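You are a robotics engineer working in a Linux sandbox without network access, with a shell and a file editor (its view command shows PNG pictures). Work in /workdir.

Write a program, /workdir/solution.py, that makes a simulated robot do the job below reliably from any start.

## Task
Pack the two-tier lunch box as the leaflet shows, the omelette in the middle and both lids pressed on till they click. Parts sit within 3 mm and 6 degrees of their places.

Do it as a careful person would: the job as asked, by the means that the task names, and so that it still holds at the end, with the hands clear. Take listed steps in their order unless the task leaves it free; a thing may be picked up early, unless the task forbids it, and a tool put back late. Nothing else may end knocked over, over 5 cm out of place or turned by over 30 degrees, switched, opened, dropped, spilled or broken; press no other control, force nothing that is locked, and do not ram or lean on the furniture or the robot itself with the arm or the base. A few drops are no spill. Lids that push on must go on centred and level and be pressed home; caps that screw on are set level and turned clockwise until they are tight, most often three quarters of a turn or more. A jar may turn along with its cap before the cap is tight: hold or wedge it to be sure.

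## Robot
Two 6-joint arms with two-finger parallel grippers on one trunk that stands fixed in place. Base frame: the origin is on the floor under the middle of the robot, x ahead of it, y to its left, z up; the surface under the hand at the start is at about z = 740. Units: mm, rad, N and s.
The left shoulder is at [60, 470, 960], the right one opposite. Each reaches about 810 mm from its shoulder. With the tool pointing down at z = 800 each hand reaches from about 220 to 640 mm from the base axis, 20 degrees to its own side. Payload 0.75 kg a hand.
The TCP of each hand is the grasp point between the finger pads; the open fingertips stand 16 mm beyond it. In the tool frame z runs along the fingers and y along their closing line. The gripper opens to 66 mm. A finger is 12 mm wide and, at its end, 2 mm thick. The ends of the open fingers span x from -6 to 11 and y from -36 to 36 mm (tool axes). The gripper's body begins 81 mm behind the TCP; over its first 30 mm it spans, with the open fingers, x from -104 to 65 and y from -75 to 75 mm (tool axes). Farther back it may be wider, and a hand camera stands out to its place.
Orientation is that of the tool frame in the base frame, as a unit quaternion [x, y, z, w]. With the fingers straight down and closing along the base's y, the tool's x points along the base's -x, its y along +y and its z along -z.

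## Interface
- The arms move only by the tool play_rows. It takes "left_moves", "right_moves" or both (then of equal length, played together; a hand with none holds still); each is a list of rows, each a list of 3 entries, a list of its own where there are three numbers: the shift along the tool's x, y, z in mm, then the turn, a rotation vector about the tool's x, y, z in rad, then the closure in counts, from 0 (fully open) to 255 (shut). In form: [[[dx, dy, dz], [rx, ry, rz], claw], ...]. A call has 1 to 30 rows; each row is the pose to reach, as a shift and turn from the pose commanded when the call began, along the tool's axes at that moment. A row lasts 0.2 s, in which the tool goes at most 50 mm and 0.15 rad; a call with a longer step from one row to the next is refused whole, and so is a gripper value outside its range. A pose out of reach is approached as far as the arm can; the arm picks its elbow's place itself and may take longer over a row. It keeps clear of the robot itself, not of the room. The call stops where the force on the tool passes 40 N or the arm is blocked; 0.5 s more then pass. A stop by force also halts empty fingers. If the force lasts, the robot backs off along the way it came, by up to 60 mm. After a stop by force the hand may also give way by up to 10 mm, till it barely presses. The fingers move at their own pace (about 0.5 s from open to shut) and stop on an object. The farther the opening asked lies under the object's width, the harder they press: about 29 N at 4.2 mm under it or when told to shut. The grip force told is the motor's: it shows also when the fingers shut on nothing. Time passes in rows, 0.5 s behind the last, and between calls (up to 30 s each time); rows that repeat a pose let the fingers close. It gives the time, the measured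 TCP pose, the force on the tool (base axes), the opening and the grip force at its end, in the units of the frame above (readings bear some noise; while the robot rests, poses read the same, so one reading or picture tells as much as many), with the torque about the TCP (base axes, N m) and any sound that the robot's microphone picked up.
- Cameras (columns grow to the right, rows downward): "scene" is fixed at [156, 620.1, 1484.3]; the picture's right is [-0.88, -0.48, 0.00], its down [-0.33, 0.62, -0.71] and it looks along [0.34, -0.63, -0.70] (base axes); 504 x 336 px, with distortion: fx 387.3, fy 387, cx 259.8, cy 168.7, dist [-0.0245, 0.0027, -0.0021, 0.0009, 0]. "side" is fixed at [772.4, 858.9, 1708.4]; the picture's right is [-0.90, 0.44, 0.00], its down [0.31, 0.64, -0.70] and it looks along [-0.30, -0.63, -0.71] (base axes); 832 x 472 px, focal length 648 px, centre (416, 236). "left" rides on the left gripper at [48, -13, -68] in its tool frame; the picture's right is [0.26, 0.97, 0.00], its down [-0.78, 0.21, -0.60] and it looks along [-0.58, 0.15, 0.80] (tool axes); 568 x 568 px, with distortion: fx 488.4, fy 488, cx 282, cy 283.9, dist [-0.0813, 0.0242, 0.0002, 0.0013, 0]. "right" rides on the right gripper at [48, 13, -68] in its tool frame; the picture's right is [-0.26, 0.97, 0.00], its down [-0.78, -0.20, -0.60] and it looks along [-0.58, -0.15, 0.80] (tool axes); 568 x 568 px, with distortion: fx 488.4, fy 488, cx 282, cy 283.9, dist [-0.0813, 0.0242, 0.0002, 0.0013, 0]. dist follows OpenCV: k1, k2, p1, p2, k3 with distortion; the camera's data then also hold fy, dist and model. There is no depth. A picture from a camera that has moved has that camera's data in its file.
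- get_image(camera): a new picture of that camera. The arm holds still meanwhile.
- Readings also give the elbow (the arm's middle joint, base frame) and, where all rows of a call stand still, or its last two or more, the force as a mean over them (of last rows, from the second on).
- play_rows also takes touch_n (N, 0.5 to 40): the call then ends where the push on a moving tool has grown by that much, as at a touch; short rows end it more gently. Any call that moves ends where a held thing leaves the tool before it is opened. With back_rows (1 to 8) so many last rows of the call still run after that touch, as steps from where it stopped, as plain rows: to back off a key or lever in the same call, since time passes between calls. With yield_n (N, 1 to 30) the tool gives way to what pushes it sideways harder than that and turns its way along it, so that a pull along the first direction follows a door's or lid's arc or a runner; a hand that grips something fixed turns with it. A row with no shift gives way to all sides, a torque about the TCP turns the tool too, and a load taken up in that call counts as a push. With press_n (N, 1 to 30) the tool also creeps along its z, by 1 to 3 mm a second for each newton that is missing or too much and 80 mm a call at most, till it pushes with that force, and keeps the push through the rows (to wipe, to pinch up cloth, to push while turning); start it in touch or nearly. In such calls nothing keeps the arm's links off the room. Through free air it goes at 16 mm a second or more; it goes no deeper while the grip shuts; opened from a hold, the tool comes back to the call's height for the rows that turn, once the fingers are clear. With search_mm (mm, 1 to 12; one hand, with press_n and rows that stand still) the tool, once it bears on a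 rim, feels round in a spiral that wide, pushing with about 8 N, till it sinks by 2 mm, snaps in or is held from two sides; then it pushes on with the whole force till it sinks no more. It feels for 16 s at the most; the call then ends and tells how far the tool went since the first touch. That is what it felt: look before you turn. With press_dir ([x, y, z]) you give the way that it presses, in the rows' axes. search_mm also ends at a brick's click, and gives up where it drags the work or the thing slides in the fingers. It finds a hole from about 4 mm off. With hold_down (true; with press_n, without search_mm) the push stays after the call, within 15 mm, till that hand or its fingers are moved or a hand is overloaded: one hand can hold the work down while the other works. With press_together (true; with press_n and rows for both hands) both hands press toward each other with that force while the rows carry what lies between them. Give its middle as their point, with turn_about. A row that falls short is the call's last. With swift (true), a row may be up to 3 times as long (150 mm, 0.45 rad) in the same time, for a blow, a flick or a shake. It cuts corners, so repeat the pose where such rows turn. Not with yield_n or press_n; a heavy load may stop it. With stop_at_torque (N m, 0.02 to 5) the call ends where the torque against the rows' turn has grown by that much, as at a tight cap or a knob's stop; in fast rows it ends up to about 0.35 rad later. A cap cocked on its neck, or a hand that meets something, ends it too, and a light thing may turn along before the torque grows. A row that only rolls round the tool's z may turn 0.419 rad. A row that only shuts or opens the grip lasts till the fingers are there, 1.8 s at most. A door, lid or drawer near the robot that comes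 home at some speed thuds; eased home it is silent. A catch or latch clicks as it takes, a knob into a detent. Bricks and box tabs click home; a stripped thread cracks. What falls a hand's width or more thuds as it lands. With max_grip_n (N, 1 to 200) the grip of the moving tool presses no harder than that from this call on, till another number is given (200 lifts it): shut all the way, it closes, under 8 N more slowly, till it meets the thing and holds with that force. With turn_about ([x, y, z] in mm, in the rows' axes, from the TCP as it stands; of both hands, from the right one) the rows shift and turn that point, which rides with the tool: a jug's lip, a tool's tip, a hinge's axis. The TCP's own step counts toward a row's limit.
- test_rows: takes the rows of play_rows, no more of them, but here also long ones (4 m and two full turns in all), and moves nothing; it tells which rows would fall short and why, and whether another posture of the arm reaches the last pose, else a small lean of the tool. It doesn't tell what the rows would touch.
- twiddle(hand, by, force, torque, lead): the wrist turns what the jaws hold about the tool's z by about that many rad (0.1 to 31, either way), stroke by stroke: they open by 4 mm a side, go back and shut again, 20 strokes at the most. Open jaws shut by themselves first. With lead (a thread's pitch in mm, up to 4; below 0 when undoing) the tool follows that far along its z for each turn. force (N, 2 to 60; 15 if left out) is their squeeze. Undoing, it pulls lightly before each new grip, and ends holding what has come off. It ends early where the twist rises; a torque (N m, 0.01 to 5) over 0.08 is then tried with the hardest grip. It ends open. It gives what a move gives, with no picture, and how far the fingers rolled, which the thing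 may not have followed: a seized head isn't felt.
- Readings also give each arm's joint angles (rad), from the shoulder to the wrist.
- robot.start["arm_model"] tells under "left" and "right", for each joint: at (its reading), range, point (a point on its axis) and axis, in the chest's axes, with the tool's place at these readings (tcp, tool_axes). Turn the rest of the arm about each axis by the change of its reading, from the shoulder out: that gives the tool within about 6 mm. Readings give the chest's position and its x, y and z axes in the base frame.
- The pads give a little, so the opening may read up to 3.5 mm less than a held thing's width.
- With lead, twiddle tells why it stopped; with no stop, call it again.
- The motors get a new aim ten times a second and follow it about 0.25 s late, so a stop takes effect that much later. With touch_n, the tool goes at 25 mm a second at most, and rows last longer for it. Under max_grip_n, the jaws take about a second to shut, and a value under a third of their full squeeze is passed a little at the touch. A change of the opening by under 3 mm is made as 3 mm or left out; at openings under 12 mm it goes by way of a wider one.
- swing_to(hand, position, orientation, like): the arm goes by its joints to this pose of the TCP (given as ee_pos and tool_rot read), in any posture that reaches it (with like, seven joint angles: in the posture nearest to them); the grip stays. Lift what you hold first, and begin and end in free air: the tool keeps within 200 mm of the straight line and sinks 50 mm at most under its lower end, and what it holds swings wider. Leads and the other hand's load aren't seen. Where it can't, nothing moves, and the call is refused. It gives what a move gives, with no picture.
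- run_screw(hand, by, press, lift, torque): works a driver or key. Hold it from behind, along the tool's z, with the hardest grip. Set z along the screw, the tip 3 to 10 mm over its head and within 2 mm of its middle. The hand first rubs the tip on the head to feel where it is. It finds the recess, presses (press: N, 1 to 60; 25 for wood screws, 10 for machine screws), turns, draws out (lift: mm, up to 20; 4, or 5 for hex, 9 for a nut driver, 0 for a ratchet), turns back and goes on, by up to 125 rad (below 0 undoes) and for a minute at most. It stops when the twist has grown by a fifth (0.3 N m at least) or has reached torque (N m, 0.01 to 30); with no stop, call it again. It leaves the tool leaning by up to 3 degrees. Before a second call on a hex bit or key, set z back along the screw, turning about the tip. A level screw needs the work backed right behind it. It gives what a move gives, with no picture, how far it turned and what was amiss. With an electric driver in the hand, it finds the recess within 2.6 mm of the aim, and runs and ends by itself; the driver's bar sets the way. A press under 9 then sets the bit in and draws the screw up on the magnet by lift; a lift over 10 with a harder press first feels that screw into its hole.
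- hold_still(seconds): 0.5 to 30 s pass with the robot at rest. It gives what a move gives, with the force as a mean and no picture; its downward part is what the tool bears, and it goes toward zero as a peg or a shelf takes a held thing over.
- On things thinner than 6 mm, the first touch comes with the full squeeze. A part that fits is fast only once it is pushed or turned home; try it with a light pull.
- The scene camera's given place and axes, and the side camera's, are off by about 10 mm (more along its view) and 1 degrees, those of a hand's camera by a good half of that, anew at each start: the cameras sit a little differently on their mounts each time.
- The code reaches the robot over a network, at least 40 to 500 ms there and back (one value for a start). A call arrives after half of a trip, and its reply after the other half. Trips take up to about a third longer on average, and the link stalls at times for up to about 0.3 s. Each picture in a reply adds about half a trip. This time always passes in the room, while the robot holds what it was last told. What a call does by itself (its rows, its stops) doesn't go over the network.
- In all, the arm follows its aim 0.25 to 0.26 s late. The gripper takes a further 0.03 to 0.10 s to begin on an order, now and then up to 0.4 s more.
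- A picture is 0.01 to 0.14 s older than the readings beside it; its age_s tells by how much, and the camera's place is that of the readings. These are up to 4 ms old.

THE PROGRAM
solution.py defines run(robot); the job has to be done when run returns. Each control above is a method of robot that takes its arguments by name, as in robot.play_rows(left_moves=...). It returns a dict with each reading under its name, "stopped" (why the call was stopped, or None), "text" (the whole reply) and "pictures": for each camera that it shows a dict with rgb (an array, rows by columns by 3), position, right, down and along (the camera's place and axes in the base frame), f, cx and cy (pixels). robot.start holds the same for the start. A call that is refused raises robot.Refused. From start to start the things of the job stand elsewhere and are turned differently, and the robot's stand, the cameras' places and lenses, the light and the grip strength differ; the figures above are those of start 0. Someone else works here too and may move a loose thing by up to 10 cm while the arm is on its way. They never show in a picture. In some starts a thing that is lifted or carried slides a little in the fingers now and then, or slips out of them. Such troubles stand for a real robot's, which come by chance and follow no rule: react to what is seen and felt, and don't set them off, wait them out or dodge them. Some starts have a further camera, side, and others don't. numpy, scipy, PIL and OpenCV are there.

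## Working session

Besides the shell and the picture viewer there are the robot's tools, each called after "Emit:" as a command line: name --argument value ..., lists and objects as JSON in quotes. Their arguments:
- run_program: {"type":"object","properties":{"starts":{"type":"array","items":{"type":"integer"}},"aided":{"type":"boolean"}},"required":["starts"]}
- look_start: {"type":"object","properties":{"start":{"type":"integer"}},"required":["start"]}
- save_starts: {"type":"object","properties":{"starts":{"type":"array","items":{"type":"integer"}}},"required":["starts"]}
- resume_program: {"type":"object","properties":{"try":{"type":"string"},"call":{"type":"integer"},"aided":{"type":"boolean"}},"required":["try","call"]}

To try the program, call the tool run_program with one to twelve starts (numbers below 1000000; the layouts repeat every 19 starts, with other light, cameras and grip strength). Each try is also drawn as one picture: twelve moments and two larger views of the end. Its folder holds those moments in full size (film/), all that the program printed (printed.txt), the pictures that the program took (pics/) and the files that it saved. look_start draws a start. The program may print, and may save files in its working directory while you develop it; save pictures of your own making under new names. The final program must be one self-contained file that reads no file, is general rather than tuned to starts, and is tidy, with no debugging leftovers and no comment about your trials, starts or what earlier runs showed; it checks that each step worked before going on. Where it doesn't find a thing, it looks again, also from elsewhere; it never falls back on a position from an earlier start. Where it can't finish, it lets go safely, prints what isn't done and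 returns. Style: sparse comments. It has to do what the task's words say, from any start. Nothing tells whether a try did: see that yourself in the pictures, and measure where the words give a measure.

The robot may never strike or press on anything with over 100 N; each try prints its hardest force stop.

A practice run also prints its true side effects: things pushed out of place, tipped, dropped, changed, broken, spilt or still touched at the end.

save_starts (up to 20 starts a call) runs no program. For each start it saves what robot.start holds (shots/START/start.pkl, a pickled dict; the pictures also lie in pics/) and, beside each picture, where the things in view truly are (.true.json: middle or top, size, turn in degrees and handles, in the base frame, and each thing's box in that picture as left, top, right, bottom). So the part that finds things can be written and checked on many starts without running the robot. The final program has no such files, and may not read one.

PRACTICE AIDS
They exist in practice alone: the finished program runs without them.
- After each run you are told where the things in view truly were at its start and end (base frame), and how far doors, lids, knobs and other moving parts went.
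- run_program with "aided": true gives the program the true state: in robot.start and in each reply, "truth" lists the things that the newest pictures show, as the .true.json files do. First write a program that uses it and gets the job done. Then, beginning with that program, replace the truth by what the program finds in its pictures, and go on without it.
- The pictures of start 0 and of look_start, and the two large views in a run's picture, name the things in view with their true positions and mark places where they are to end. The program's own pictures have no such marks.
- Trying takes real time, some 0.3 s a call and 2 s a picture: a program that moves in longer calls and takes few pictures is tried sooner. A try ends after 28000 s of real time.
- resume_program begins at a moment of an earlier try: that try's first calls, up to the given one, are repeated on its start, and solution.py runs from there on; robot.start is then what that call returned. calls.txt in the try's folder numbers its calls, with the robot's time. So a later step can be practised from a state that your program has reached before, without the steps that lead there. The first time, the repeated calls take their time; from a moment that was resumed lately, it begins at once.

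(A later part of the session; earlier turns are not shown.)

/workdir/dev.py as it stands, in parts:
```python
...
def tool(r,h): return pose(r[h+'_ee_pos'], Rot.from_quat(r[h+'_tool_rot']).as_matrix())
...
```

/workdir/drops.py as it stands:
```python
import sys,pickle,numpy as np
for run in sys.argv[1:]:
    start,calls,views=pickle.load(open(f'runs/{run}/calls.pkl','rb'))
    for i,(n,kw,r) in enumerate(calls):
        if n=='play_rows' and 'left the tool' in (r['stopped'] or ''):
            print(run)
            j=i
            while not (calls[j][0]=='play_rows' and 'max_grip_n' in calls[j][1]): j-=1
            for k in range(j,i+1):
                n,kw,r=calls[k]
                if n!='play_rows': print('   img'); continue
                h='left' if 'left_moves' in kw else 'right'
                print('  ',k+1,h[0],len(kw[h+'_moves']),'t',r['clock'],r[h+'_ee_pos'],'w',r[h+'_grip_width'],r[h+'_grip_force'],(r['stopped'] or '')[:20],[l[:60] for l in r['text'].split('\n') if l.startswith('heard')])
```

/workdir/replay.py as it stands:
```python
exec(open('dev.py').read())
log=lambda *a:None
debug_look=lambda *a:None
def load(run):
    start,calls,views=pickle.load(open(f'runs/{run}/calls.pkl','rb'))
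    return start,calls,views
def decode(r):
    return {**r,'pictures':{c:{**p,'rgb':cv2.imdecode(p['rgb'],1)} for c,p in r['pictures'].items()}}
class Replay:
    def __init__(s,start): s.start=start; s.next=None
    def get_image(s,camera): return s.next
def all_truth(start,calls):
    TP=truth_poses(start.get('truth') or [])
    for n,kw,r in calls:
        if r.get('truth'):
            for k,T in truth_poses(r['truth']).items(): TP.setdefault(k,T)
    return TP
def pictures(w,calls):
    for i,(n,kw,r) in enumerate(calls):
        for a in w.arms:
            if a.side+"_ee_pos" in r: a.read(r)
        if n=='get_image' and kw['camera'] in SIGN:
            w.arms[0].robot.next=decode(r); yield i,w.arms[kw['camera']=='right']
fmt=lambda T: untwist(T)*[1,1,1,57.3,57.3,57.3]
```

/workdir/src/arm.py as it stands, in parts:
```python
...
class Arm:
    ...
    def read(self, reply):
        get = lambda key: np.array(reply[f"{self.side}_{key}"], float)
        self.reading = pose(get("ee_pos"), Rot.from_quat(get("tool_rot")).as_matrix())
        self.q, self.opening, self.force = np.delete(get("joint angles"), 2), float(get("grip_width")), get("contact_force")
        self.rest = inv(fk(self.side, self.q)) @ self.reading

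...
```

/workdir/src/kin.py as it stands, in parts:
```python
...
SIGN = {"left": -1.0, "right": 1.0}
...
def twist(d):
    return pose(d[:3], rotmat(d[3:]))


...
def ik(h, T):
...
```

```bash
cd /workdir && awk -F'[][]' '$2>=423 && $2<=524' runs/013_start63/log.txt | grep -vE "spot|in hand" | sed -E 's/ err.* F/ F/; s/, \[[-0-9., ]*\], \[[-0-9., ]*\], \[/ [/; s/tilt 0 d//g' | cut -c1-200 | head -64; awk -F'[][]' '$2>=552 && $2<=556' runs/013_start63/log.txt | grep look | cut -c1-150
```

```text
[423] look right divider2*:0.82 rice*:0.80 upper:0.72 divider1:0.82 bean:0.75 omelette:0.75  | rice true [367.0, 0.0, 761.0] -1.0  [ 6.5  2.7 -0. ] | divider2 true [340.0, 0.0, 811.0] 89.0  [ 7.1  2.3
[423]    placed divider2 [True, True] [ 0.6 -0.7  0.3 -0.9 -0.2 -0.1]
[423] site (np.float64(245.0), np.float64(-306.0)) False []
[423] fetch bean right 40.70555193428059 [  1.    0.   47.5   0.  173.    0. ]
[427] look right bean*:0.97 omelette:0.85 tomato:0.69  | bean true [300.0, -103.0, 761.0] -160.0  [ 7.4  1.1 -0. ]
[429] look right bean*:0.89 omelette:0.85 tomato:0.69  | bean true [300.0, -103.0, 761.0] -160.0  [ 7.4  1.1 -0. ]
[438]     settle 8 [[-2.4, -6.2, 17.2]]
[439]    down z 785.9 F [-0.4 -1.   1.8] open 57.5
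[439] TROUBLE the fingers met something at the bean
[442] site (np.float64(245.0), np.float64(-306.0)) False []
[442] fetch bean right 40.608592231520106 [  1.    0.   47.5   0.  173.    0. ]
[446] look right bean*:0.92 omelette:0.84 tomato:0.68  | bean true [300.0, -103.0, 761.0] -160.0  [ 7.4  1.1 -0. ]
[448] look right bean*:0.89 omelette:0.80 tomato:0.57  | bean true [300.0, -103.0, 761.0] -160.0  [7.5 1.1 0. ]
[456]     settle 7 [[-0.7, -1.2, 0.2]]
[457]    down z 769.3 F [-0.3  0.3  1.4] open 57.5
[460]     settle 3 [[0.4, -0.1, 0.3]]
[461]    gripped z 772.3 F [ 1.   1.6 -0.3] open 43.6
[463] look right bean*:0.83 tomato:0.54  | bean true [302.0, -100.0, 783.0] -160.0  [6.5 1.4 0.5]
[467] look right bean*:0.80  | bean true [426.0, 8.0, 858.0] 179.0  [4.5 0.4 0.3]
[468] look left rice*:0.87 bean*:0.68 divider1:0.90 omelette:0.71 upper:0.78 tomato:0.78  | rice true [367.0, 0.0, 761.0] -1.0  [6.5 2.3 0. ] | bean true [426.0, 8.0, 858.0] 179.0  [ 6.4  1.7 -0.5]
[468]    gaps [[5.0, 7.6, 46.6] [5.4, 7.1, 46.1]]
[476]     settle 8 [[6.9, 8.3, -5.3]]
[478] look right bean*:0.79  | bean true [429.0, 11.0, 853.0] 179.0  [ 5.  -0.4 -0.6]
[479]     chi bean 29.1 [ 2.1  0.5 -0.8  0.2  0.1 -0.1]
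[479] look left rice*:0.90 bean*:0.69 divider1:0.90 omelette:0.72 upper:0.78 tomato:0.77  | rice true [367.0, 0.0, 761.0] -1.0  [6.5 2.2 0. ] | bean true [429.0, 11.0, 853.0] 179.0  [ 7.8 -0.1 -1.8]
[479]    gaps [[9.2, 9.0, 40.3] [10.0, 8.2, 40.1]]
[487]     settle 8 [[10.0, 10.3, 11.5] [10.9, 9.3, 11.8]]
[489]    lower 23 [[10.8, 10.1, 43.5] [11.7, 9.2, 43.9]] z 866.5 F [-1.6 -1.5  0.3] open 43.6
[490]    eased z 866.6 F [-0.5 -1.   1.1] open 43.6
[491]     chi bean 35.5 [-2.8 -0.2  1.4 -0.2 -0.   0. ]
[491] look right bean*:0.78  | bean true [431.0, 13.0, 857.0] 178.0 tilt 1 d [ 4.6 -1.3 -0.9]
[492]     chi bean 39.8 [ 3.   0.6 -1.   0.1 -0.2 -0.1]
[492] look left rice*:0.91 bean*:0.67 divider1:0.91 omelette:0.73 upper:0.79 tomato:0.77  | rice true [367.0, 0.0, 761.0] -1.0  [6.8 1.9 0. ] | bean true [431.0, 13.0, 857.0] 178.0 tilt 1 d [ 7.7 -1. 
[492]    gaps end 0 [[11.0, 10.5, 43.4] [12.0, 9.4, 44.0]]
[494]     chi bean 35.6 [-3.1 -0.1  1.5  0.1  0.3  0.1]
[494] look right bean*:0.79  | bean true [415.0, -4.0, 868.0] 180.0 tilt 1 d [ 7.5  2.4 -0.1]
[495] look left rice*:0.90 bean*:0.71 divider1:0.89 upper:0.77 tomato:0.76  | rice true [367.0, 0.0, 761.0] -1.0  [ 6.8  2.  -0. ] | bean true [415.0, -4.0, 868.0] 180.0 tilt 1 d [7.  2.3 0.2]
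[495]    gaps [[-6.0, -3.8, 57.8] [-5.9, -3.9, 56.8]]
[503]     settle 8 [[-7.4, -11.5, -24.0]]
[505] look right bean*:0.18 tomato:0.67  | bean true [412.0, -13.0, 841.0] 180.0 tilt 5 d [  6.3   1.8 -17. ]
[506]     chi rice 393.5 [-7.9 -3.1 -0.1 -0.   0.  -0.6]
[506]     chi bean 30.1 [ 0.4 -0.5 16.6 -0.5 -2.   0.2]
[506] look left rice*:0.69 bean*:0.67 divider1:0.86 upper:0.76 tomato:0.77  | rice true [359.0, -3.0, 761.0] -1.0  [ 6.4  2.3 -0. ] | bean true [412.0, -13.0, 841.0] 180.0 tilt 5 d [ 6.1  2.2 -0.6]
[506]    gaps [[-0.8, -11.1, 30.7] [-1.1, -10.8, 28.4]]
[514]     settle 8 [[-11.6, -15.9, -20.2] [-11.7, -16.0, -24.7]]
[515]    lower 23 [[-10.5, -14.4, 5.5] [-10.7, -14.4, 1.8]] z 808.5 F [-5.7 -8.3 -1.2] open 36.7
[516]    lower 14 [[-11.4, -16.2, -4.0] [-11.4, -16.4, -7.6]] z 799.0 F [-5.7 -6.3 -0.1] open 36.7
[517]    lower 5 [[-12.8, -16.2, -11.4] [-12.8, -16.4, -15.1]] z 791.6 F [-1.8 -2.7  1.9] open 36.7
[520]     settle 3 [[-12.5, -17.3, -16.9]]
[521]    lower -4 [[-11.4, -16.9, -12.4] [-11.6, -16.7, -15.6]] z 790.8 F [-6.5 -8.2 15.6] open 36.5
[522]    eased z 791.0 F [ 4.2  5.9 11.9] open 36.7
[523] look right bean*:0.07  | bean true [403.0, -23.0, 838.0] 179.0 tilt 6 d [  0.6  -0.4 -41. ]
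[524] look left rice*:0.02 bean*:0.52 upper:0.35  | rice true [344.0, -17.0, 761.0] 4.0  [21.4 16.3 -0. ] | bean true [403.0, -23.0, 838.0] 179.0 tilt 6 d [  4.5  -0.4 -41. ]
[524] TROUBLE the upper isn't where it was
[552] look right bean*:0.91 omelette:0.83 tomato:0.68  | bean true [299.0, -123.0, 761.0] -158.0 tilt 0 d [3.9 1.4 0. ]
[556] look right rice*:- divider1:0.78 omelette:0.84 tomato:0.67 lid:0.90 divider2:0.79  | rice true [342.0, -47.0, 761.0] -10.0 tilt 0 d [4.9 2.  0. 
```

```bash
cd /workdir && cat > cmd.py <<'E'
exec(open('replay.py').read())
run,side,a,b=sys.argv[1],sys.argv[2],int(sys.argv[3]),int(sys.argv[4])
start,calls,views=load(run); C=tool(start,side)
for i,(n,kw,r) in enumerate(calls):
    if side+'_moves' in kw:
        rows=kw[side+'_moves']; C=C@twist(np.r_[rows[-1][0],rows[-1][1]])
        if r['stopped']: C=tool(r,side)
        if a<=i+1<=b:
            q=np.delete(r[side+'_joint angles'],2); qc=ik(side,C)
            print(i+1,len(rows),r['clock'],'pos',r[side+'_ee_pos'],'q',q,'q-qc',None if qc is None else ((q-qc)*1e3).round(),[l[:80] for l in r['text'].split('\n') if not l.startswith(('left','right','chest','clock','truth'))])
E
python cmd.py 013_start63 right 420 476
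```

```text
425 16 815.3 pos [300.3, -120.5, 933.5] q [ 0.99  0.25  1.67 -0.04  1.16  0.73] q-qc [ -5. -71. -26.  -2. 100. -16.] []
426 5 817.1 pos [302.4, -118.8, 906.6] q [ 0.99  0.29  1.71 -0.04  1.09  0.74] q-qc [  1. -76. -44.  -3. 110. -15.] []
428 11 820.7 pos [303.4, -118.1, 852.7] q [ 0.99  0.38  1.77 -0.05  0.93  0.75] q-qc [  2. -92. -24.   3. 104. -24.] []
430 13 824.8 pos [305.2, -116.6, 846.9] q [ 0.98  0.39  1.78 -0.05  0.91  0.76] q-qc [  0. -95. -15.   5. 102. -25.] []
431 13 828.1 pos [304.3, -119.1, 842.3] q [ 0.98  0.4   1.78 -0.06  0.91  0.76] q-qc [ -4. -95. -13.   3. 103. -23.] []
432 11 831.1 pos [305.1, -117.1, 841.6] q [ 0.98  0.4   1.78 -0.05  0.9   0.77] q-qc [ -6. -98. -13.   5. 102. -26.] []
433 10 833.9 pos [304.7, -118.9, 837.5] q [ 0.98  0.41  1.78 -0.06  0.9   0.77] q-qc [ -5. -98. -14.   3. 102. -24.] []
434 9 836.5 pos [303.5, -120.1, 833.2] q [ 0.98  0.42  1.79 -0.06  0.89  0.78] q-qc [ -4. -99.  -4.   0. 101. -16.] []
435 9 839.0 pos [304.4, -120.6, 830.4] q [ 0.98  0.42  1.79 -0.06  0.89  0.78] q-qc [  -8. -101.   -2.    1.  102.  -18.] []
436 9 841.6 pos [303.1, -120.5, 828.9] q [ 0.98  0.43  1.79 -0.06  0.89  0.78] q-qc [  -8. -103.   -2.   -1.  108.  -16.] []
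437 8 844.0 pos [304.4, -118.2, 825.5] q [ 0.98  0.44  1.78 -0.06  0.88  0.78] q-qc [  -8. -100.   -4.    5.  101.  -15.] []
438 7 846.1 pos [303.7, -119.7, 822.3] q [ 0.98  0.44  1.79 -0.06  0.88  0.77] q-qc [  -7. -103.   -2.    4.  101.  -22.] []
439 9 848.7 pos [303.8, -120.6, 802.2] q [ 0.98  0.48  1.8  -0.07  0.82  0.78] q-qc [  -9. -108.    5.    2.   98.  -24.] []
441 3 851.5 pos [303.7, -120.6, 801.9] q [ 0.98  0.48  1.8  -0.07  0.82  0.78] q-qc [  -8. -106.    5.    2.   98.  -24.] []
442 29 858.0 pos [302.0, -122.7, 857.8] q [ 0.98  0.38  1.76 -0.05  0.99  0.77] q-qc [ -6. -67. -14.  -2. 104. -12.] []
443 4 859.9 pos [302.4, -121.3, 906.8] q [ 0.98  0.32  1.67 -0.05  1.16  0.76] q-qc [ -6. -46. -35.  -2. 102. -13.] []
444 2 861.1 pos [305.2, -116.1, 903.5] q [ 0.98  0.33  1.67 -0.04  1.13  0.75] q-qc [ -7. -73. -37.  -9. 108. -10.] []
445 3 862.5 pos [304.4, -115.5, 876.2] q [ 0.98  0.36  1.71 -0.04  1.04  0.76] q-qc [ -5. -83. -32.  -1. 104. -20.] []
447 9 865.7 pos [302.7, -121.3, 821.6] q [ 0.98  0.44  1.79 -0.06  0.88  0.78] q-qc [  -6. -103.   -3.    3.   98.  -22.] []
449 6 868.4 pos [303.5, -118.6, 816.6] q [ 0.98  0.45  1.79 -0.05  0.86  0.78] q-qc [  -5. -107.    8.    4.   93.  -21.] []
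450 5 870.2 pos [304.4, -118.1, 812.6] q [ 0.98  0.47  1.78 -0.06  0.86  0.78] q-qc [  -4. -101.    3.    3.   96.  -21.] []
451 4 871.8 pos [304.6, -117.8, 810.1] q [ 0.98  0.47  1.78 -0.06  0.85  0.78] q-qc [  -4. -101.   -2.   -1.   95.  -14.] []
452 4 873.4 pos [304.2, -118.8, 808.0] q [ 0.98  0.48  1.78 -0.06  0.85  0.78] q-qc [  -4. -103.   -0.    1.   96.  -15.] []
453 3 874.8 pos [304.5, -117.0, 807.3] q [ 0.98  0.48  1.78 -0.05  0.84  0.78] q-qc [  -4. -105.    5.    1.   92.  -25.] []
454 3 876.2 pos [305.0, -117.9, 805.0] q [ 0.98  0.48  1.78 -0.06  0.84  0.78] q-qc [  -4. -103.    5.    2.   95.  -17.] []
455 3 877.5 pos [304.2, -116.7, 804.8] q [ 0.98  0.48  1.78 -0.05  0.84  0.77] q-qc [ -4. -97.   6.   4.  97. -19.] []
456 3 878.9 pos [306.0, -115.1, 805.3] q [ 0.98  0.48  1.78 -0.06  0.82  0.77] q-qc [ -5. -97.   6.   6.  90. -28.] []
457 5 880.7 pos [303.6, -119.7, 785.6] q [ 0.98  0.52  1.81 -0.06  0.78  0.79] q-qc [  -8. -109.    9.    6.   86.  -25.] []
458 3 882.1 pos [305.2, -118.7, 786.3] q [ 0.98  0.52  1.8  -0.07  0.78  0.79] q-qc [  -9. -108.   20.    0.   90.  -19.] []
459 3 883.4 pos [304.9, -117.2, 785.5] q [ 0.98  0.53  1.8  -0.06  0.78  0.79] q-qc [  -9. -106.   22.    2.   90.  -19.] []
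460 3 884.8 pos [307.4, -114.3, 787.7] q [ 0.98  0.53  1.79 -0.06  0.78  0.79] q-qc [ -8. -83.  13.   4.  89. -19.] []
461 2 887.0 pos [308.9, -112.1, 788.4] q [ 0.98  0.53  1.79 -0.07  0.77  0.79] q-qc [ -8. -83.  13.   2.  79. -19.] []
462 11 889.9 pos [309.2, -110.3, 809.9] q [ 0.98  0.48  1.77 -0.06  0.83  0.78] q-qc [ -6. -73.   5.   1.  93. -13.] []
464 6 892.8 pos [312.7, -102.3, 899.9] q [ 0.98  0.35  1.63 -0.04  1.09  0.77] q-qc [ -6. -52. -28.  -3. 106.  -1.] []
465 13 896.2 pos [433.7, -0.1, 889.7] q [ 0.92  1.13  0.27 -0.05  1.71  0.99] q-qc [   2.   26. -197.    1.  162.  -23.] []
469 6 902.2 pos [432.9, -1.9, 883.4] q [ 0.92  1.14  0.26 -0.05  1.72  0.99] q-qc [   1.   93. -331.   -3.  259.  -31.] []
470 6 903.1 pos [433.0, -1.8, 883.5] q [ 0.92  1.14  0.26 -0.05  1.72  0.99] q-qc [   2.  100. -337.   -5.  264.  -33.] []
471 6 904.1 pos [433.1, -1.8, 883.0] q [ 0.92  1.14  0.25 -0.05  1.72  0.99] q-qc [   2.  111. -348.   -6.  270.  -36.] []
472 6 905.1 pos [433.2, -1.7, 883.1] q [ 0.92  1.15  0.25 -0.05  1.72  0.99] q-qc [   2.  120. -355.   -7.  275.  -38.] []
473 6 906.1 pos [433.3, -1.5, 882.1] q [ 0.92  1.15  0.24 -0.05  1.72  0.99] q-qc [   0.  131. -366.   -8.  281.  -40.] []
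474 6 907.0 pos [434.0, -0.8, 883.8] q [ 0.92  1.15  0.24 -0.05  1.72  0.99] q-qc [   1.  137. -371.  -10.  282.  -42.] []
475 6 908.0 pos [434.5, -1.1, 871.9] q [ 0.92  1.17  0.24 -0.06  1.71  0.99] q-qc [   1.  164. -376.  -15.  278.  -42.] []
476 6 909.0 pos [434.3, -1.2, 880.5] q [ 0.92  1.15  0.25 -0.06  1.71  0.99] q-qc [   2.  155. -380.  -18.  286.  -41.] []
```

```bash
cd /workdir && python cmd.py 013_start63 right 380 426 | cut -c1-220; cat > desync.py <<'E'
exec(open('replay.py').read())
for run in sys.argv[1:]:
  start,calls,views=load(run)
  for side in SIGN:
    C=tool(start,side); last=np.zeros(3); out=[]
    for i,(n,kw,r) in enumerate(calls):
        if side+'_moves' in kw:
            rows=kw[side+'_moves']; C=C@twist(np.r_[rows[-1][0],rows[-1][1]])
            if r['stopped']: C=tool(r,side)
            d=np.array(r[side+'_ee_pos'])-C[:3,3]
            if np.linalg.norm(d)>24: out.append((i+1,d.round().tolist()))
    if out: print(run,side,len(out),out[:3])
E
python desync.py $(cd runs; ls -d 013_* 012_*)
```

```text
384 14 742.8 pos [285.2, -347.4, 1028.1] q [ 0.45 -0.32  2.01  0.06  1.48  0.23] q-qc [ -14.  -29. -103.    8.  131.  -25.] []
397 3 762.3 pos [287.1, -347.2, 1024.7] q [ 0.45 -0.3   2.01  0.06  1.47  0.24] q-qc [ -24.  -43. -105.    6.  129.  -23.] []
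401 13 773.2 pos [250.0, -251.3, 1017.5] q [ 0.7  -0.34  2.09  0.24  1.22 -0.66] q-qc [-23. -44. -94. -15. 134.  18.] []
425 16 815.3 pos [300.3, -120.5, 933.5] q [ 0.99  0.25  1.67 -0.04  1.16  0.73] q-qc [ -5. -71. -26.  -2. 100. -16.] []
426 5 817.1 pos [302.4, -118.8, 906.6] q [ 0.99  0.29  1.71 -0.04  1.09  0.74] q-qc [  1. -76. -44.  -3. 110. -15.] []
012_start46 left 2 [(141, [7.0, -9.0, 26.0]), (312, [-4.0, 2.0, -24.0])]
012_start46 right 1 [(467, [4.0, 12.0, 31.0])]
012_start47 left 3 [(35, [-5.0, 3.0, -27.0]), (88, [5.0, -10.0, 22.0]), (89, [7.0, -13.0, 28.0])]
012_start47 right 1 [(395, [8.0, 8.0, 31.0])]
012_start48 right 1 [(143, [5.0, 9.0, 22.0])]
012_start49 left 2 [(115, [7.0, -11.0, 25.0]), (116, [8.0, -12.0, 31.0])]
012_start49 right 1 [(64, [-1.0, -10.0, -23.0])]
012_start50 left 3 [(32, [-5.0, 5.0, -26.0]), (34, [-4.0, 4.0, -26.0]), (88, [11.0, -14.0, 35.0])]
012_start51 left 1 [(114, [11.0, -8.0, 30.0])]
012_start51 right 2 [(396, [7.0, 6.0, 24.0]), (397, [6.0, 10.0, 30.0])]
012_start52 left 1 [(88, [10.0, -9.0, 21.0])]
012_start53 left 2 [(156, [7.0, -12.0, 23.0]), (157, [7.0, -16.0, 31.0])]
012_start53 right 2 [(576, [5.0, 5.0, 24.0]), (577, [6.0, 8.0, 31.0])]
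012_start54 left 2 [(84, [7.0, -12.0, 22.0]), (85, [7.0, -13.0, 30.0])]
012_start54 right 2 [(30, [-5.0, -6.0, -30.0]), (32, [-3.0, -4.0, -29.0])]
012_start55 left 4 [(30, [-4.0, 4.0, -24.0]), (32, [-3.0, 3.0, -28.0]), (89, [5.0, -12.0, 21.0])]
012_start56 left 2 [(156, [7.0, -8.0, 27.0]), (157, [10.0, -11.0, 34.0])]
012_start56 right 3 [(101, [-7.0, -4.0, -23.0]), (103, [-5.0, -3.0, -24.0]), (458, [5.0, 6.0, 24.0])]
013_start59 left 1 [(114, [8.0, -12.0, 31.0])]
013_start59 right 1 [(455, [8.0, 11.0, 36.0])]
013_start60 left 1 [(113, [10.0, -9.0, 23.0])]
013_start60 right 2 [(51, [-4.0, -5.0, -26.0]), (53, [-2.0, -5.0, -26.0])]
013_start61 left 2 [(121, [8.0, -9.0, 21.0]), (122, [5.0, -11.0, 25.0])]
013_start62 left 1 [(140, [6.0, -10.0, 27.0])]
013_start62 right 2 [(414, [9.0, 4.0, 23.0]), (501, [5.0, 8.0, 27.0])]
013_start63 left 1 [(158, [6.0, -8.0, 25.0])]
013_start63 right 142 [(55, [-1.0, -1.0, 42.0]), (58, [2.0, -3.0, 39.0]), (61, [2.0, -5.0, 42.0])]
013_start64 left 1 [(104, [10.0, -10.0, 26.0])]
013_start64 right 2 [(464, [8.0, 3.0, 27.0]), (466, [10.0, 8.0, 39.0])]
013_start65 left 2 [(121, [7.0, -15.0, 28.0]), (346, [-5.0, 1.0, -25.0])]
013_start65 right 1 [(514, [3.0, 10.0, 26.0])]
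013_start66 left 2 [(35, [-5.0, 3.0, -27.0]), (88, [9.0, -11.0, 26.0])]
013_start66 right 1 [(412, [8.0, 10.0, 28.0])]
013_start67 right 2 [(88, [-4.0, -3.0, -24.0]), (145, [6.0, 8.0, 22.0])]
013_start68 left 2 [(118, [5.0, -10.0, 24.0]), (119, [7.0, -14.0, 31.0])]
013_start68 right 3 [(64, [0.0, -10.0, -23.0]), (349, [-2.0, -5.0, -24.0]), (505, [8.0, 5.0, 23.0])]
013_start69 left 4 [(32, [-4.0, 6.0, -26.0]), (34, [-3.0, 4.0, -26.0]), (91, [9.0, -11.0, 25.0])]
013_start69 right 1 [(416, [8.0, 8.0, 27.0])]
013_start70 left 1 [(131, [11.0, -11.0, 31.0])]
```

```bash
cd /workdir && python cmd.py 013_start63 right 44 64 | cut -c1-250; python cmd.py 013_start63 left 46 56 | cut -c1-200; python - <<'E'
import pickle
s,c,v=pickle.load(open('runs/013_start63/calls.pkl','rb'))
print(c[54][2]['text'][:900]); print(c[54][2].keys())
E
```

```text
47 3 125.5 pos [284.4, -343.5, 988.8] q [ 0.47 -0.29  2.12  0.06  1.34  0.25] q-qc [ 10.  -3.  13.   5. -14.   8.] []
50 16 135.2 pos [452.5, -79.1, 943.2] q [0.77 0.78 0.76 0.04 1.6  0.35] q-qc [-3. -6. 14.  1. -7. -4.] []
52 10 139.1 pos [472.2, -156.8, 960.8] q [ 0.64  0.69  0.87  0.03  1.68 -0.48] q-qc [  8.  33. -25.   1.  13.   9.] []
54 23 145.6 pos [410.6, 46.4, 907.8] q [ 1.2   1.11  0.44 -0.79  1.52  1.5 ] q-qc [ -5.  13. -20.  -0.  12. -19.] []
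55 9 147.7 pos [411.7, 44.3, 791.5] q [ 1.2   1.23  0.59 -0.83  1.34  1.72] q-qc [   2. -123.  109.   -1.    8.  -15.] []
57 6 151.2 pos [410.2, 44.9, 889.3] q [ 1.2   1.07  0.58 -0.8   1.44  1.57] q-qc [ -0. -32. -13.   6.  45. -56.] []
58 20 156.0 pos [289.1, -348.6, 1031.1] q [ 0.44 -0.31  1.99  0.06  1.48  0.22] q-qc [ -18.  -27. -110.    5.  132.  -17.] []
61 3 161.0 pos [289.2, -348.8, 1026.7] q [ 0.44 -0.3   2.    0.06  1.48  0.22] q-qc [ -28.  -40. -106.    8.  130.  -30.] []
46 29 124.1 pos [527.2, -1.6, 847.2] q [ 0.85  1.07  0.57 -0.23  1.13  0.71] q-qc [ -1.  37. -11.   4.   9.   1.] []
48 2 126.7 pos [527.1, -3.3, 856.1] q [ 0.85  1.07  0.55 -0.22  1.16  0.7 ] q-qc [-1. 27. -2.  6.  2. -2.] []
49 19 131.2 pos [294.9, 335.3, 997.2] q [ 0.47 -0.28  2.08  0.07  1.32  0.19] q-qc [-2.  4. -9. 10. -4. -6.] []
clock: 147.7
left_ee_pos: [294.0, 336.4, 996.5]
left_tool_rot: [0.131, 0.991, -0.036, -0.005]
left_contact_force: [1.7, -0.5, 0.0]
left_ft_torque: [0.03, -0.01, 0.04]
left_grip_width: 66.0
left_grip_force: 0.0
left_joint angles: [0.466, -0.281, 0.0, 2.084, 0.075, 1.325, 0.185]
left_elbow: [37.0, 482.0, 1264.9]
right_ee_pos: [411.7, 44.3, 791.5]
right_tool_rot: [0.139, 0.909, -0.05, 0.389]
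right_contact_force: [1.3, 2.6, 0.6]
right_ft_torque: [-0.08, 0.08, -0.02]
right_grip_width: 66.0
right_grip_force: 0.1
right_joint angles: [1.204, 1.232, 0.0, 0.586, -0.833, 1.337, 1.716]
right_elbow: [168.9, -187.0, 1002.8]
right hand out of reach, approached as far as the arm can: row 7 (row 7: joint 2 at its end (1 is at the shoulder); short by 20.0 mm and 0.0 rad)
right joints allow a turn about the tool's z of: [1.222, -4.712]
chest position: [0.2, -0.1, 960.0]
chest axes: [[1.0, 0.0, 0.0], [0.0, 
dict_keys(['stopped', 'text', 'clock', 'left_ee_pos', 'left_tool_rot', 'left_contact_force', 'left_ft_torque', 'left_grip_width', 'left_grip_force', 'left_joint angles', 'left_elbow', 'right_ee_pos', 'right_tool_rot', 'right_contact_force', 'right_ft_torque', 'right_grip_width', 'right_grip_force', 'right_joint angles', 'right_elbow', 'right hand out of reach, approached as far as the arm can', "right joints allow a turn about the tool's z of", 'chest position', 'chest axes', 'truth', 'pictures'])
```

```bash
cd /workdir && python - <<'E'
import pickle,glob,collections,re
K=collections.Counter(); ex={}
for f in sorted(glob.glob('runs/01[023]_*/calls.pkl')):
    s,c,v=pickle.load(open(f,'rb'))
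    for n,kw,r in c:
        for k in r:
            K[k]+=1; ex[k]=(f,str(r[k])[:130])
for k,n in K.items():
    if n<3000: print(n,k,ex[k])
print(s['arm_model']['left'].keys() if isinstance(s['arm_model']['left'],dict) else 0)
for j in s['arm_model']['left']['joints']: print(j['range'],end=' ')
for j in s['arm_model']['right']['joints']: print(j['range'],end=' ')
E
```

```text
1073 left_mean force ('runs/013_start70/calls.pkl', '[2.2, -2.38, -2.2]')
1073 right_mean force ('runs/013_start70/calls.pkl', '[-0.46, -0.66, 0.04]')
55 heard ('runs/013_start70/calls.pkl', 'snap')
2 stopped in row 12 (left hand) ('runs/012_start56/calls.pkl', 'the held thing left the tool; the commanded pose is now the measured one')
1 stopped in row 4 (left hand) ('runs/010_start39/calls.pkl', 'the held thing left the tool; the commanded pose is now the measured one')
1 stopped in row 4 (right hand) ('runs/010_start39/calls.pkl', 'the held thing left the tool; the commanded pose is now the measured one')
2 stopped in row 6 (left hand) ('runs/012_start59/calls.pkl', 'the held thing left the tool; the commanded pose is now the measured one')
1 stopped in row 15 (left hand) ('runs/010_start44/calls.pkl', 'the held thing left the tool; the commanded pose is now the measured one')
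3 stopped in row 6 (right hand) ('runs/013_start64/calls.pkl', 'the held thing left the tool; the commanded pose is now the measured one')
1 stopped in row 5 (right hand) ('runs/012_start50/calls.pkl', 'the held thing left the tool; the commanded pose is now the measured one')
1 stopped in row 10 (right hand) ('runs/013_start61/calls.pkl', 'the held thing left the tool; the commanded pose is now the measured one')
21 right hand out of reach, approached as far as the arm can ('runs/013_start63/calls.pkl', 'row 1 (row 1: the arm is stretched; short by 3.0 mm and 0.0 rad)')
dict_keys(['at', 'range', 'point', 'axis', 'slides', 'tcp', 'tool_axes'])Traceback (most recent call last):
  File "<stdin>", line 11, in <module>
KeyError: 'joints'
```

```bash
cd /workdir && python - <<'E'
import pickle
s,c,v=pickle.load(open('runs/013_start63/calls.pkl','rb'))
print(s['arm_model']['left']['range'],s['arm_model']['right']['range'])
E
python drops.py 013_start61 013_start64 | tail -22; grep -E "TROUBLE|new " runs/013_start6[014]/log.txt | awk -F'[][]' '$2>18' | cut -c1-100; awk -F'[][]' '$2>=255 && $2<=345' runs/013_start67/log.txt | grep -E "TROUBLE|placed|gaps end" | cut -c1-150
```

```text
[[-3.05433, 3.05433], [-1.81514, 1.22173], [0.0, 0.0], [0.03491, 3.10669], [-3.05433, 3.05433], [-1.8326, 2.19911], [-3.05433, 3.05433]] [[-3.05433, 3.05433], [-1.81514, 1.22173], [0.0, 0.0], [0.03491, 3.10669], [-3.05433, 3.05433], [-1.8326, 2.19911], [-3.05433, 3.05433]]
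013_start61
   307 r 2 t 626.1 [384.1, -165.4, 787.9] w 43.5 9.7  []
   308 r 16 t 630.2 [383.6, -165.7, 809.9] w 43.5 10.1  []
   img
   310 r 6 t 633.1 [382.7, -166.5, 902.2] w 43.5 9.9  []
   311 r 10 t 637.0 [350.6, 10.7, 902.4] w 14.7 0.0 stopped in row 10 (r []
013_start64
   347 r 2 t 622.2 [511.0, -22.0, 787.7] w 43.4 10.2  []
   348 r 12 t 625.2 [512.0, -21.5, 810.3] w 43.4 9.8  []
   img
   350 r 6 t 628.4 [507.9, -26.5, 903.9] w 22.6 0.0 stopped in row 6 (ri []
runs/013_start60/log.txt:[309] TROUBLE the tomato isn't where it was
runs/013_start60/log.txt:[315]    new tomato [ 345.3 -196.   -25.6] 1.0108382060743717
runs/013_start61/log.txt:[251] TROUBLE the bean isn't where it was
runs/013_start61/log.txt:[257]    new bean [ 420.7 -234.9    2.5] 1.03544299022768
runs/013_start61/log.txt:[311] TROUBLE the right arm was stopped: stopped in row 10 (right hand): th
runs/013_start61/log.txt:[357] TROUBLE can't find the omelette
runs/013_start61/log.txt:[402] TROUBLE can't find the omelette
runs/013_start61/log.txt:[447] TROUBLE can't find the omelette
runs/013_start61/log.txt:[492] TROUBLE can't find the omelette
runs/013_start61/log.txt:[537] TROUBLE can't find the omelette
runs/013_start64/log.txt:[49] TROUBLE the inner isn't where it was
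runs/013_start64/log.txt:[61]    new inner [552.7 248.3  -2. ] 1.0982394639755106
runs/013_start64/log.txt:[350] TROUBLE the right arm was stopped: stopped in row 6 (right hand): the
runs/013_start64/log.txt:[354]    new tomato [523.5 -39.3 -20.9] 0.9794936265360016
[278] TROUBLE the divider1 can't be seen in the hand
[298]    gaps end 0 [[0.2, 0.2, -0.6], [0.2, 0.2, 0.1], [0.2, 0.2, -0.6], [0.2, 0.2, 0.1]]
[303]    placed divider1 [True, True] [-4.3  0.2 -0.8  1.4 -0.8  1. ]
[303] TROUBLE the divider1 doesn't sit right
[336]    gaps end 0 [[1.7, -2.1, 29.6], [1.5, -2.1, 29.5], [1.7, -2.1, 29.7], [1.5, -2.1, 29.5]]
```

```bash
cd /workdir && ls && wc -l src/*.py && cat mk.sh && cat edit.py
```

```text
__pycache__
an1.py
an2.py
an3.py
an4.py
an5.py
bundle.py
calls.py
camfit.pkl
camfit.py
camfit.txt
camfit0.pkl
cmd.py
crop.py
desync.py
dev.py
dims.pkl
drops.py
edge.pkl
edit.py
ekf.pkl
ev.sh
ff3.py
finger.pkl
fingerfit.py
fingerfit2.py
kinfit.py
kinfit2.py
kinfit3.py
layouts.py
mk.sh
mont.py
old
ov0.py
pics
replay.py
runs
shots
solution.py
spot_19.pkl
spot_24.pkl
src
start0
summ.py
t_cnt.py
t_col.py
t_edge.py
t_edge2.py
t_ekf.py
t_find.py
t_in.py
t_mount.py
t_plan.py
t_ribs.py
t_ring.py
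t_show.py
t_spot.py
t_spot2.py
v
zoom.py
  191 src/arm.py
   95 src/belief.py
   45 src/dbg.py
   40 src/exp1.py
   23 src/exp2.py
   13 src/exp3.py
   74 src/exp4.py
   23 src/exp5.py
   12 src/exp6.py
   11 src/exp7.py
   25 src/exph.py
  394 src/job.py
  101 src/kin.py
   99 src/parts.py
  141 src/plan.py
   79 src/spot.py
  246 src/vis.py
   89 src/world.py
 1701 total
cd /workdir; cat src/kin.py src/vis.py src/parts.py src/spot.py src/belief.py src/arm.py src/world.py src/plan.py src/job.py "$@" > solution.py; python -m py_compile solution.py
def sub(f,a,b):
    f='/workdir/src/'+f+'.py'; s=open(f).read(); assert s.count(a)==1,(f,s.count(a),a); open(f,'w').write(s.replace(a,b))
def between(f,a,b,new):
    f='/workdir/src/'+f+'.py'; s=open(f).read(); assert s.count(a)==1,(f,s.count(a),a); i=s.index(a); j=s.index(b,i+1) if b else len(s); open(f,'w').write(s[:i]+new+s[j:])
```

```bash
cd /workdir && cat src/kin.py src/arm.py
```

```text
import itertools
from collections import namedtuple
from types import SimpleNamespace

import numpy as np
import cv2
from scipy.spatial import ConvexHull
from scipy.spatial.transform import Rotation as Rot

SIGN = {"left": -1.0, "right": 1.0}
FLANGE = np.array([[0.0, 0, 1], [0, 1, 0], [-1, 0, 0]])
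UPPER, CRANK, FORE, HAND = np.hypot(300.0, 60.0), np.arctan2(60.0, 300.0), 300.0, 199.75


def rx(a):
    c, s = np.cos(a), np.sin(a)
    return np.array([[1, 0, 0], [0, c, -s], [0, s, c]])


def ry(a):
    c, s = np.cos(a), np.sin(a)
    return np.array([[c, 0, s], [0, 1, 0], [-s, 0, c]])


def rz(a):
    c, s = np.cos(a), np.sin(a)
    return np.array([[c, -s, 0], [s, c, 0], [0, 0, 1]])


def pose(p=(0, 0, 0), R=None):
    T = np.eye(4)
    T[:3, 3] = p
    if R is not None:
        T[:3, :3] = R
    return T


def inv(T):
    return pose(-T[:3, :3].T @ T[:3, 3], T[:3, :3].T)


def rotvec(R):
    return Rot.from_matrix(R).as_rotvec()


def rotmat(w):
    return Rot.from_rotvec(w).as_matrix()


def twist(d):
    return pose(d[:3], rotmat(d[3:]))


def untwist(T):
    return np.r_[T[:3, 3], rotvec(T[:3, :3])]


def heading(T):
    return np.arctan2(T[1, 0], T[0, 0])


def unit(v):
    return v / np.linalg.norm(v, axis=-1, keepdims=True)


def apply(T, P):
    return P @ T[:3, :3].T + T[:3, 3]


def spread(*values):
    """Three lengths in mm and three angles in degrees, as mm and radians."""
    return np.r_[values[:3], np.radians(values[3:])]


def fk(h, q):
    s = SIGN[h]
    R = rz(s * q[0]) @ ry(q[1])
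    p = np.array([60.0, -470 * s, 960]) + R @ [60, 0, 300]
    R = R @ ry(q[2] - np.pi / 2)
    p = p + R[:, 0] * FORE
    R = R @ rx(s * q[3]) @ ry(q[4]) @ rx(s * q[5])
    return pose(p + R[:, 0] * HAND, R @ FLANGE)


def ik(h, T):
    s = SIGN[h]
    w = T[:3, 3] - HAND * T[:3, 2] - [60.0, -470 * s, 960]
    r, d = np.hypot(w[0], w[1]), np.linalg.norm(w)
    c = (d * d - UPPER ** 2 - FORE ** 2) / (2 * UPPER * FORE)
    if abs(c) > 1:
        return None
    bend, az = np.arccos(c), np.arctan2(w[1], w[0])
    rise = np.arctan2(w[2], r) + np.arctan2(FORE * np.sin(bend), UPPER + FORE * c)
    q1, q2 = np.pi / 2 - CRANK - rise, bend + CRANK
    M = (rz(az) @ ry(q1 + q2 - np.pi / 2)).T @ T[:3, :3] @ FLANGE.T
    return np.array([s * az, q1, q2, s * np.arctan2(M[1, 0], -M[2, 0]), np.arccos(np.clip(M[0, 0], -1, 1)),
                     s * np.arctan2(M[0, 1], M[0, 2])])


def down(yaw, pitch=0.0, roll=0.0):
    return rz(yaw) @ ry(-pitch) @ rx(roll) @ np.diag([-1.0, 1, -1])


FRICTION = np.array([5.0, 13, 7, 2.5, 1, 4.5]) * 1e-3
LEARNING = np.array([0.4, 0.5, 0.35, 0.4, 0.3, 0.4])
STIFFNESS = np.array([43.0, 265, 227, 78, 37, 10]) * 1e3
LOW, HIGH = np.array([-3.0, -1.75, 0.12, -1.3, 0.25, -2.9]), np.array([3.0, 1.19, 2.7, 1.3, 2.1, 2.9])
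REACH, STRETCH = 595.0, 601.0
STILL = np.zeros(3)


class Trouble(Exception):
    pass


def claw_for(opening):
    return float(np.interp(opening, [0, 13.9, 25.1, 45, 66], [255, 200, 160, 80, 0]))


def raised(T, height):
    return pose([0, 0, height]) @ T


class Arm:
    def __init__(self, robot, belief, side):
        self.robot, self.belief, self.side, self.claw, self.clicks = robot, belief, side, 0.0, 0
        self.index, self.play = belief.grow(ARM_ERRORS), belief.grow(ARM_PLAY)
        self.shoulder = np.array([60.0, -470 * SIGN[side], 960])
        self.read(robot.start)
        self.command, self.bias, self.last_seen = self.reading, np.array([0, 8, -3, 0, 5, 0]) * 1e-3, self.reading
        shot = Shot(robot.start["pictures"][side])
        self.mount, self.mount_score, self.held, self.mate = inv(self.reading) @ shot.given, 0.6, None, None
        self.find_mount(shot)

    def read(self, reply):
        get = lambda key: np.array(reply[f"{self.side}_{key}"], float)
        self.reading = pose(get("ee_pos"), Rot.from_quat(get("tool_rot")).as_matrix())
        self.q, self.opening, self.force = np.delete(get("joint angles"), 2), float(get("grip_width")), get("contact_force")
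        self.rest = inv(fk(self.side, self.q)) @ self.reading

    def chain(self):
        return list(self.index) + list(self.play)

    def frames(self, x):
        """The hidden errors: joint offsets, and misplacements before and after the arm."""
        x = self.belief.x if x is None else x
        e = x[self.index]
        return e[:6], pose(self.shoulder) @ twist(e[6:12]) @ pose(-self.shoulder), twist(e[12:] + x[self.play])

    def at(self, x=None):
        offsets, before, after = self.frames(x)
        return before @ fk(self.side, self.q + offsets) @ self.rest @ after

    def camera(self, x=None):
        return self.at(x) @ self.mount

    def tip(self):
        return apply(self.at(), TIP)

    def span(self, T):
        """The distance from the shoulder to the wrist, for one pose or many."""
        wrist = T[..., :3, 3] - HAND * T[..., :3, 2]
        return np.linalg.norm(wrist - apply(self.frames(None)[1], self.shoulder), axis=-1)

    def within(self, T):
        """T, drawn toward the shoulder as far as the reach demands."""
        inward = unit((self.shoulder - T[:3, 3]) * [1, 1, 0])
        while self.span(T) > STRETCH and (self.shoulder - T[:3, 3]) @ inward > 200:
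            T = pose(inward) @ T
        return T

    def joints(self, T):
        """The joint readings at which the hand truly is at T, or None."""
        offsets, before, after = self.frames(None)
        q = ik(self.side, inv(before) @ T @ inv(after))
        return None if q is None else q - offsets

    def reaches(self, T):
        q = self.joints(T)
        return q is not None and bool((q > LOW).all() and (q < HIGH).all()) and self.span(T) < STRETCH + 1

    def send(self, targets, claws=None, **options):
        """Plays poses given as they would read, in as many calls as it takes."""
        claws = claws or [self.claw] * len(targets)
        for k in range(0, len(targets), 30):
            steps = [untwist(inv(self.command) @ T) for T in targets[k:k + 30]]
            rows = [[d[:3].tolist(), d[3:].tolist(), c] for d, c in zip(steps, claws[k:])]
            reply = self.robot.play_rows(**{self.side + "_moves": rows}, **options)
            self.read(reply)
            self.mate.read(reply)
            self.command, self.claw = targets[k + len(rows) - 1], rows[-1][2]
            self.clicks += any(line.startswith("heard") and ("snap" in line or "click" in line) for line in reply["text"].split("\n"))
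            if reply["stopped"]:
                self.command = self.reading
                raise Trouble(f"the {self.side} arm was stopped: {reply['stopped']}")

    def follow(self, path, pace, push=None):
        """Runs through joint readings at pace mm a row, leading each joint by its friction, and ends with a push in N."""
        rows, q, last = [], self.q, self.command
        for goal in path:
            lead = FRICTION * np.clip((goal - q) / 0.0015, -1, 1) - self.bias
            if push is not None:
                lead += self.give(goal, push)
            d = untwist(inv(fk(self.side, q)) @ fk(self.side, goal))
            n = int(max(np.linalg.norm(d[:3]) / pace, np.abs(goal - q).max() / 0.1, np.linalg.norm(d[3:]) / 0.1)) + 1
            for k in range(0 if pace < 10 else 1, n + 1):
                aim = q + (goal - q) * k / n + lead
                aim[2] = max(aim[2], CRANK + 0.05)
                T = fk(self.side, aim)
                d = untwist(inv(last) @ T)
                m = int(max(np.linalg.norm(d[:3]) / (48 if push is None else 3), np.linalg.norm(d[3:]) / 0.14)) + 1
                rows += [last @ twist(d * (j + 1) / m) for j in range(m)]
                last = T
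            q = goal
        self.send(rows + [last])
        if pace < 10 and push is None:
            self.bias += LEARNING * np.clip(self.q - q, -0.015, 0.015)

    def give(self, q, push):
        """How far the soft joints have to be led for the fingertips to push with this force."""
        tips = np.array([apply(fk(self.side, q + d), TIP) for d in np.vstack([np.zeros(6), np.eye(6) * 1e-4])])
        return (tips[1:] - tips[0]) @ push * 1e4 / STIFFNESS

    def line(self, T, pace=20.0, push=None):
        """Moves the hand straight to T."""
        here = self.at()
        d = untwist(inv(here) @ T)
        n = int(np.linalg.norm(d[:3]) / 20) + 1
        path = [self.joints(self.within(here @ twist(d * (k + 1) / n))) for k in range(n)]
        if any(q is None for q in path):
            raise Trouble("a pose is out of reach")
        self.follow(path, pace, push)

    def ease(self):
        """Stops pushing, so that the hand doesn't lurch when it lets go."""
        self.follow([self.q], 4, STILL)

    def lowest(self, T):
        """The height of the lowest point of the hand at T and of what it holds."""
        load = [apply(self.held.local(), corners(self.held) + h * UP) for h in (0, self.held.size[2])] if self.held else []
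        return apply(T, np.vstack([V.reshape(-1, 3) for V in hand_corners(self.opening) + load]))[:, 2].min()

    def travel(self, T, floor):
        """Goes to T by way of a height at which the hand and its load stay above floor."""
        lift = lambda P: self.within(raised(P, max(0, floor - self.lowest(P))))
        if self.lowest(self.at()) < floor - 8:
            self.line(lift(self.at()))
        goal = self.joints(lift(T))
        if goal is None:
            raise Trouble("a pose is out of reach")
        offsets, before, after = self.frames(None)
        path = np.linspace(self.q, goal, int(np.abs(goal - self.q).max() / 0.3) + 2)[1:]
        self.follow([self.joints(lift(before @ fk(self.side, q + offsets) @ after)) for q in path], 25 if self.held else 40)
        if self.lowest(T) < floor - 1:
            self.line(T)

    def settle(self, T, points=(TIP,), sideways=0.7, height=1.5, tries=8):
        """Corrects until the given points of the hand's frame are near their places at T."""
        T = self.within(T)
        for k in range(tries + 1):
            miss = apply(self.at(), np.array(points)) - apply(T, np.array(points))
            slack = 1 + 0.1 * k
            if np.linalg.norm(miss[:, :2], axis=1).max() < sideways * slack and np.abs(miss[:, 2]).max() < height * slack:
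                break
            if k < tries:
                self.line(T, 6.0)
        log('    settle', k, miss.round(1).tolist())  #D
        return np.abs(miss).max()

    def grip(self, opening, **options):
        self.send([self.command] * 2, [claw_for(opening)] * 2, **options)

    def shoot(self):
        shot = Shot(self.robot.get_image(camera=self.side)["pictures"][self.side])
        d = untwist(inv(self.last_seen) @ self.reading)
        keep = 0.9 * np.exp(-np.linalg.norm(d[:3]) / 200 - np.linalg.norm(d[3:]))
        self.belief.loosen(self.play, ARM_PLAY * np.sqrt(1 - keep ** 2), keep)
        self.last_seen = self.reading
        if self.mount_score < 0.85 and self.opening > 65 and self.tip()[2] > TABLE + 200:
            self.find_mount(shot)
        hide_fingers(shot, self.mount, self.opening)
        return shot

    def find_mount(self, shot):
        """Finds where the camera truly sits from the fingers in its picture."""
        given = inv(self.reading) @ shot.given
        turn = np.eye(6)
        turn[:3, 3:] = np.cross(np.eye(3), given[:3, 3])
        cov = turn @ np.diag(spread(6, 6, 6, 0.5, 0.5, 0.5) ** 2) @ turn.T
        match = search(shot, inv(given), cov, fingers(self.opening), keep=6)
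        if match.score > self.mount_score:
            self.mount, self.mount_score = inv(match.pose), match.score
```

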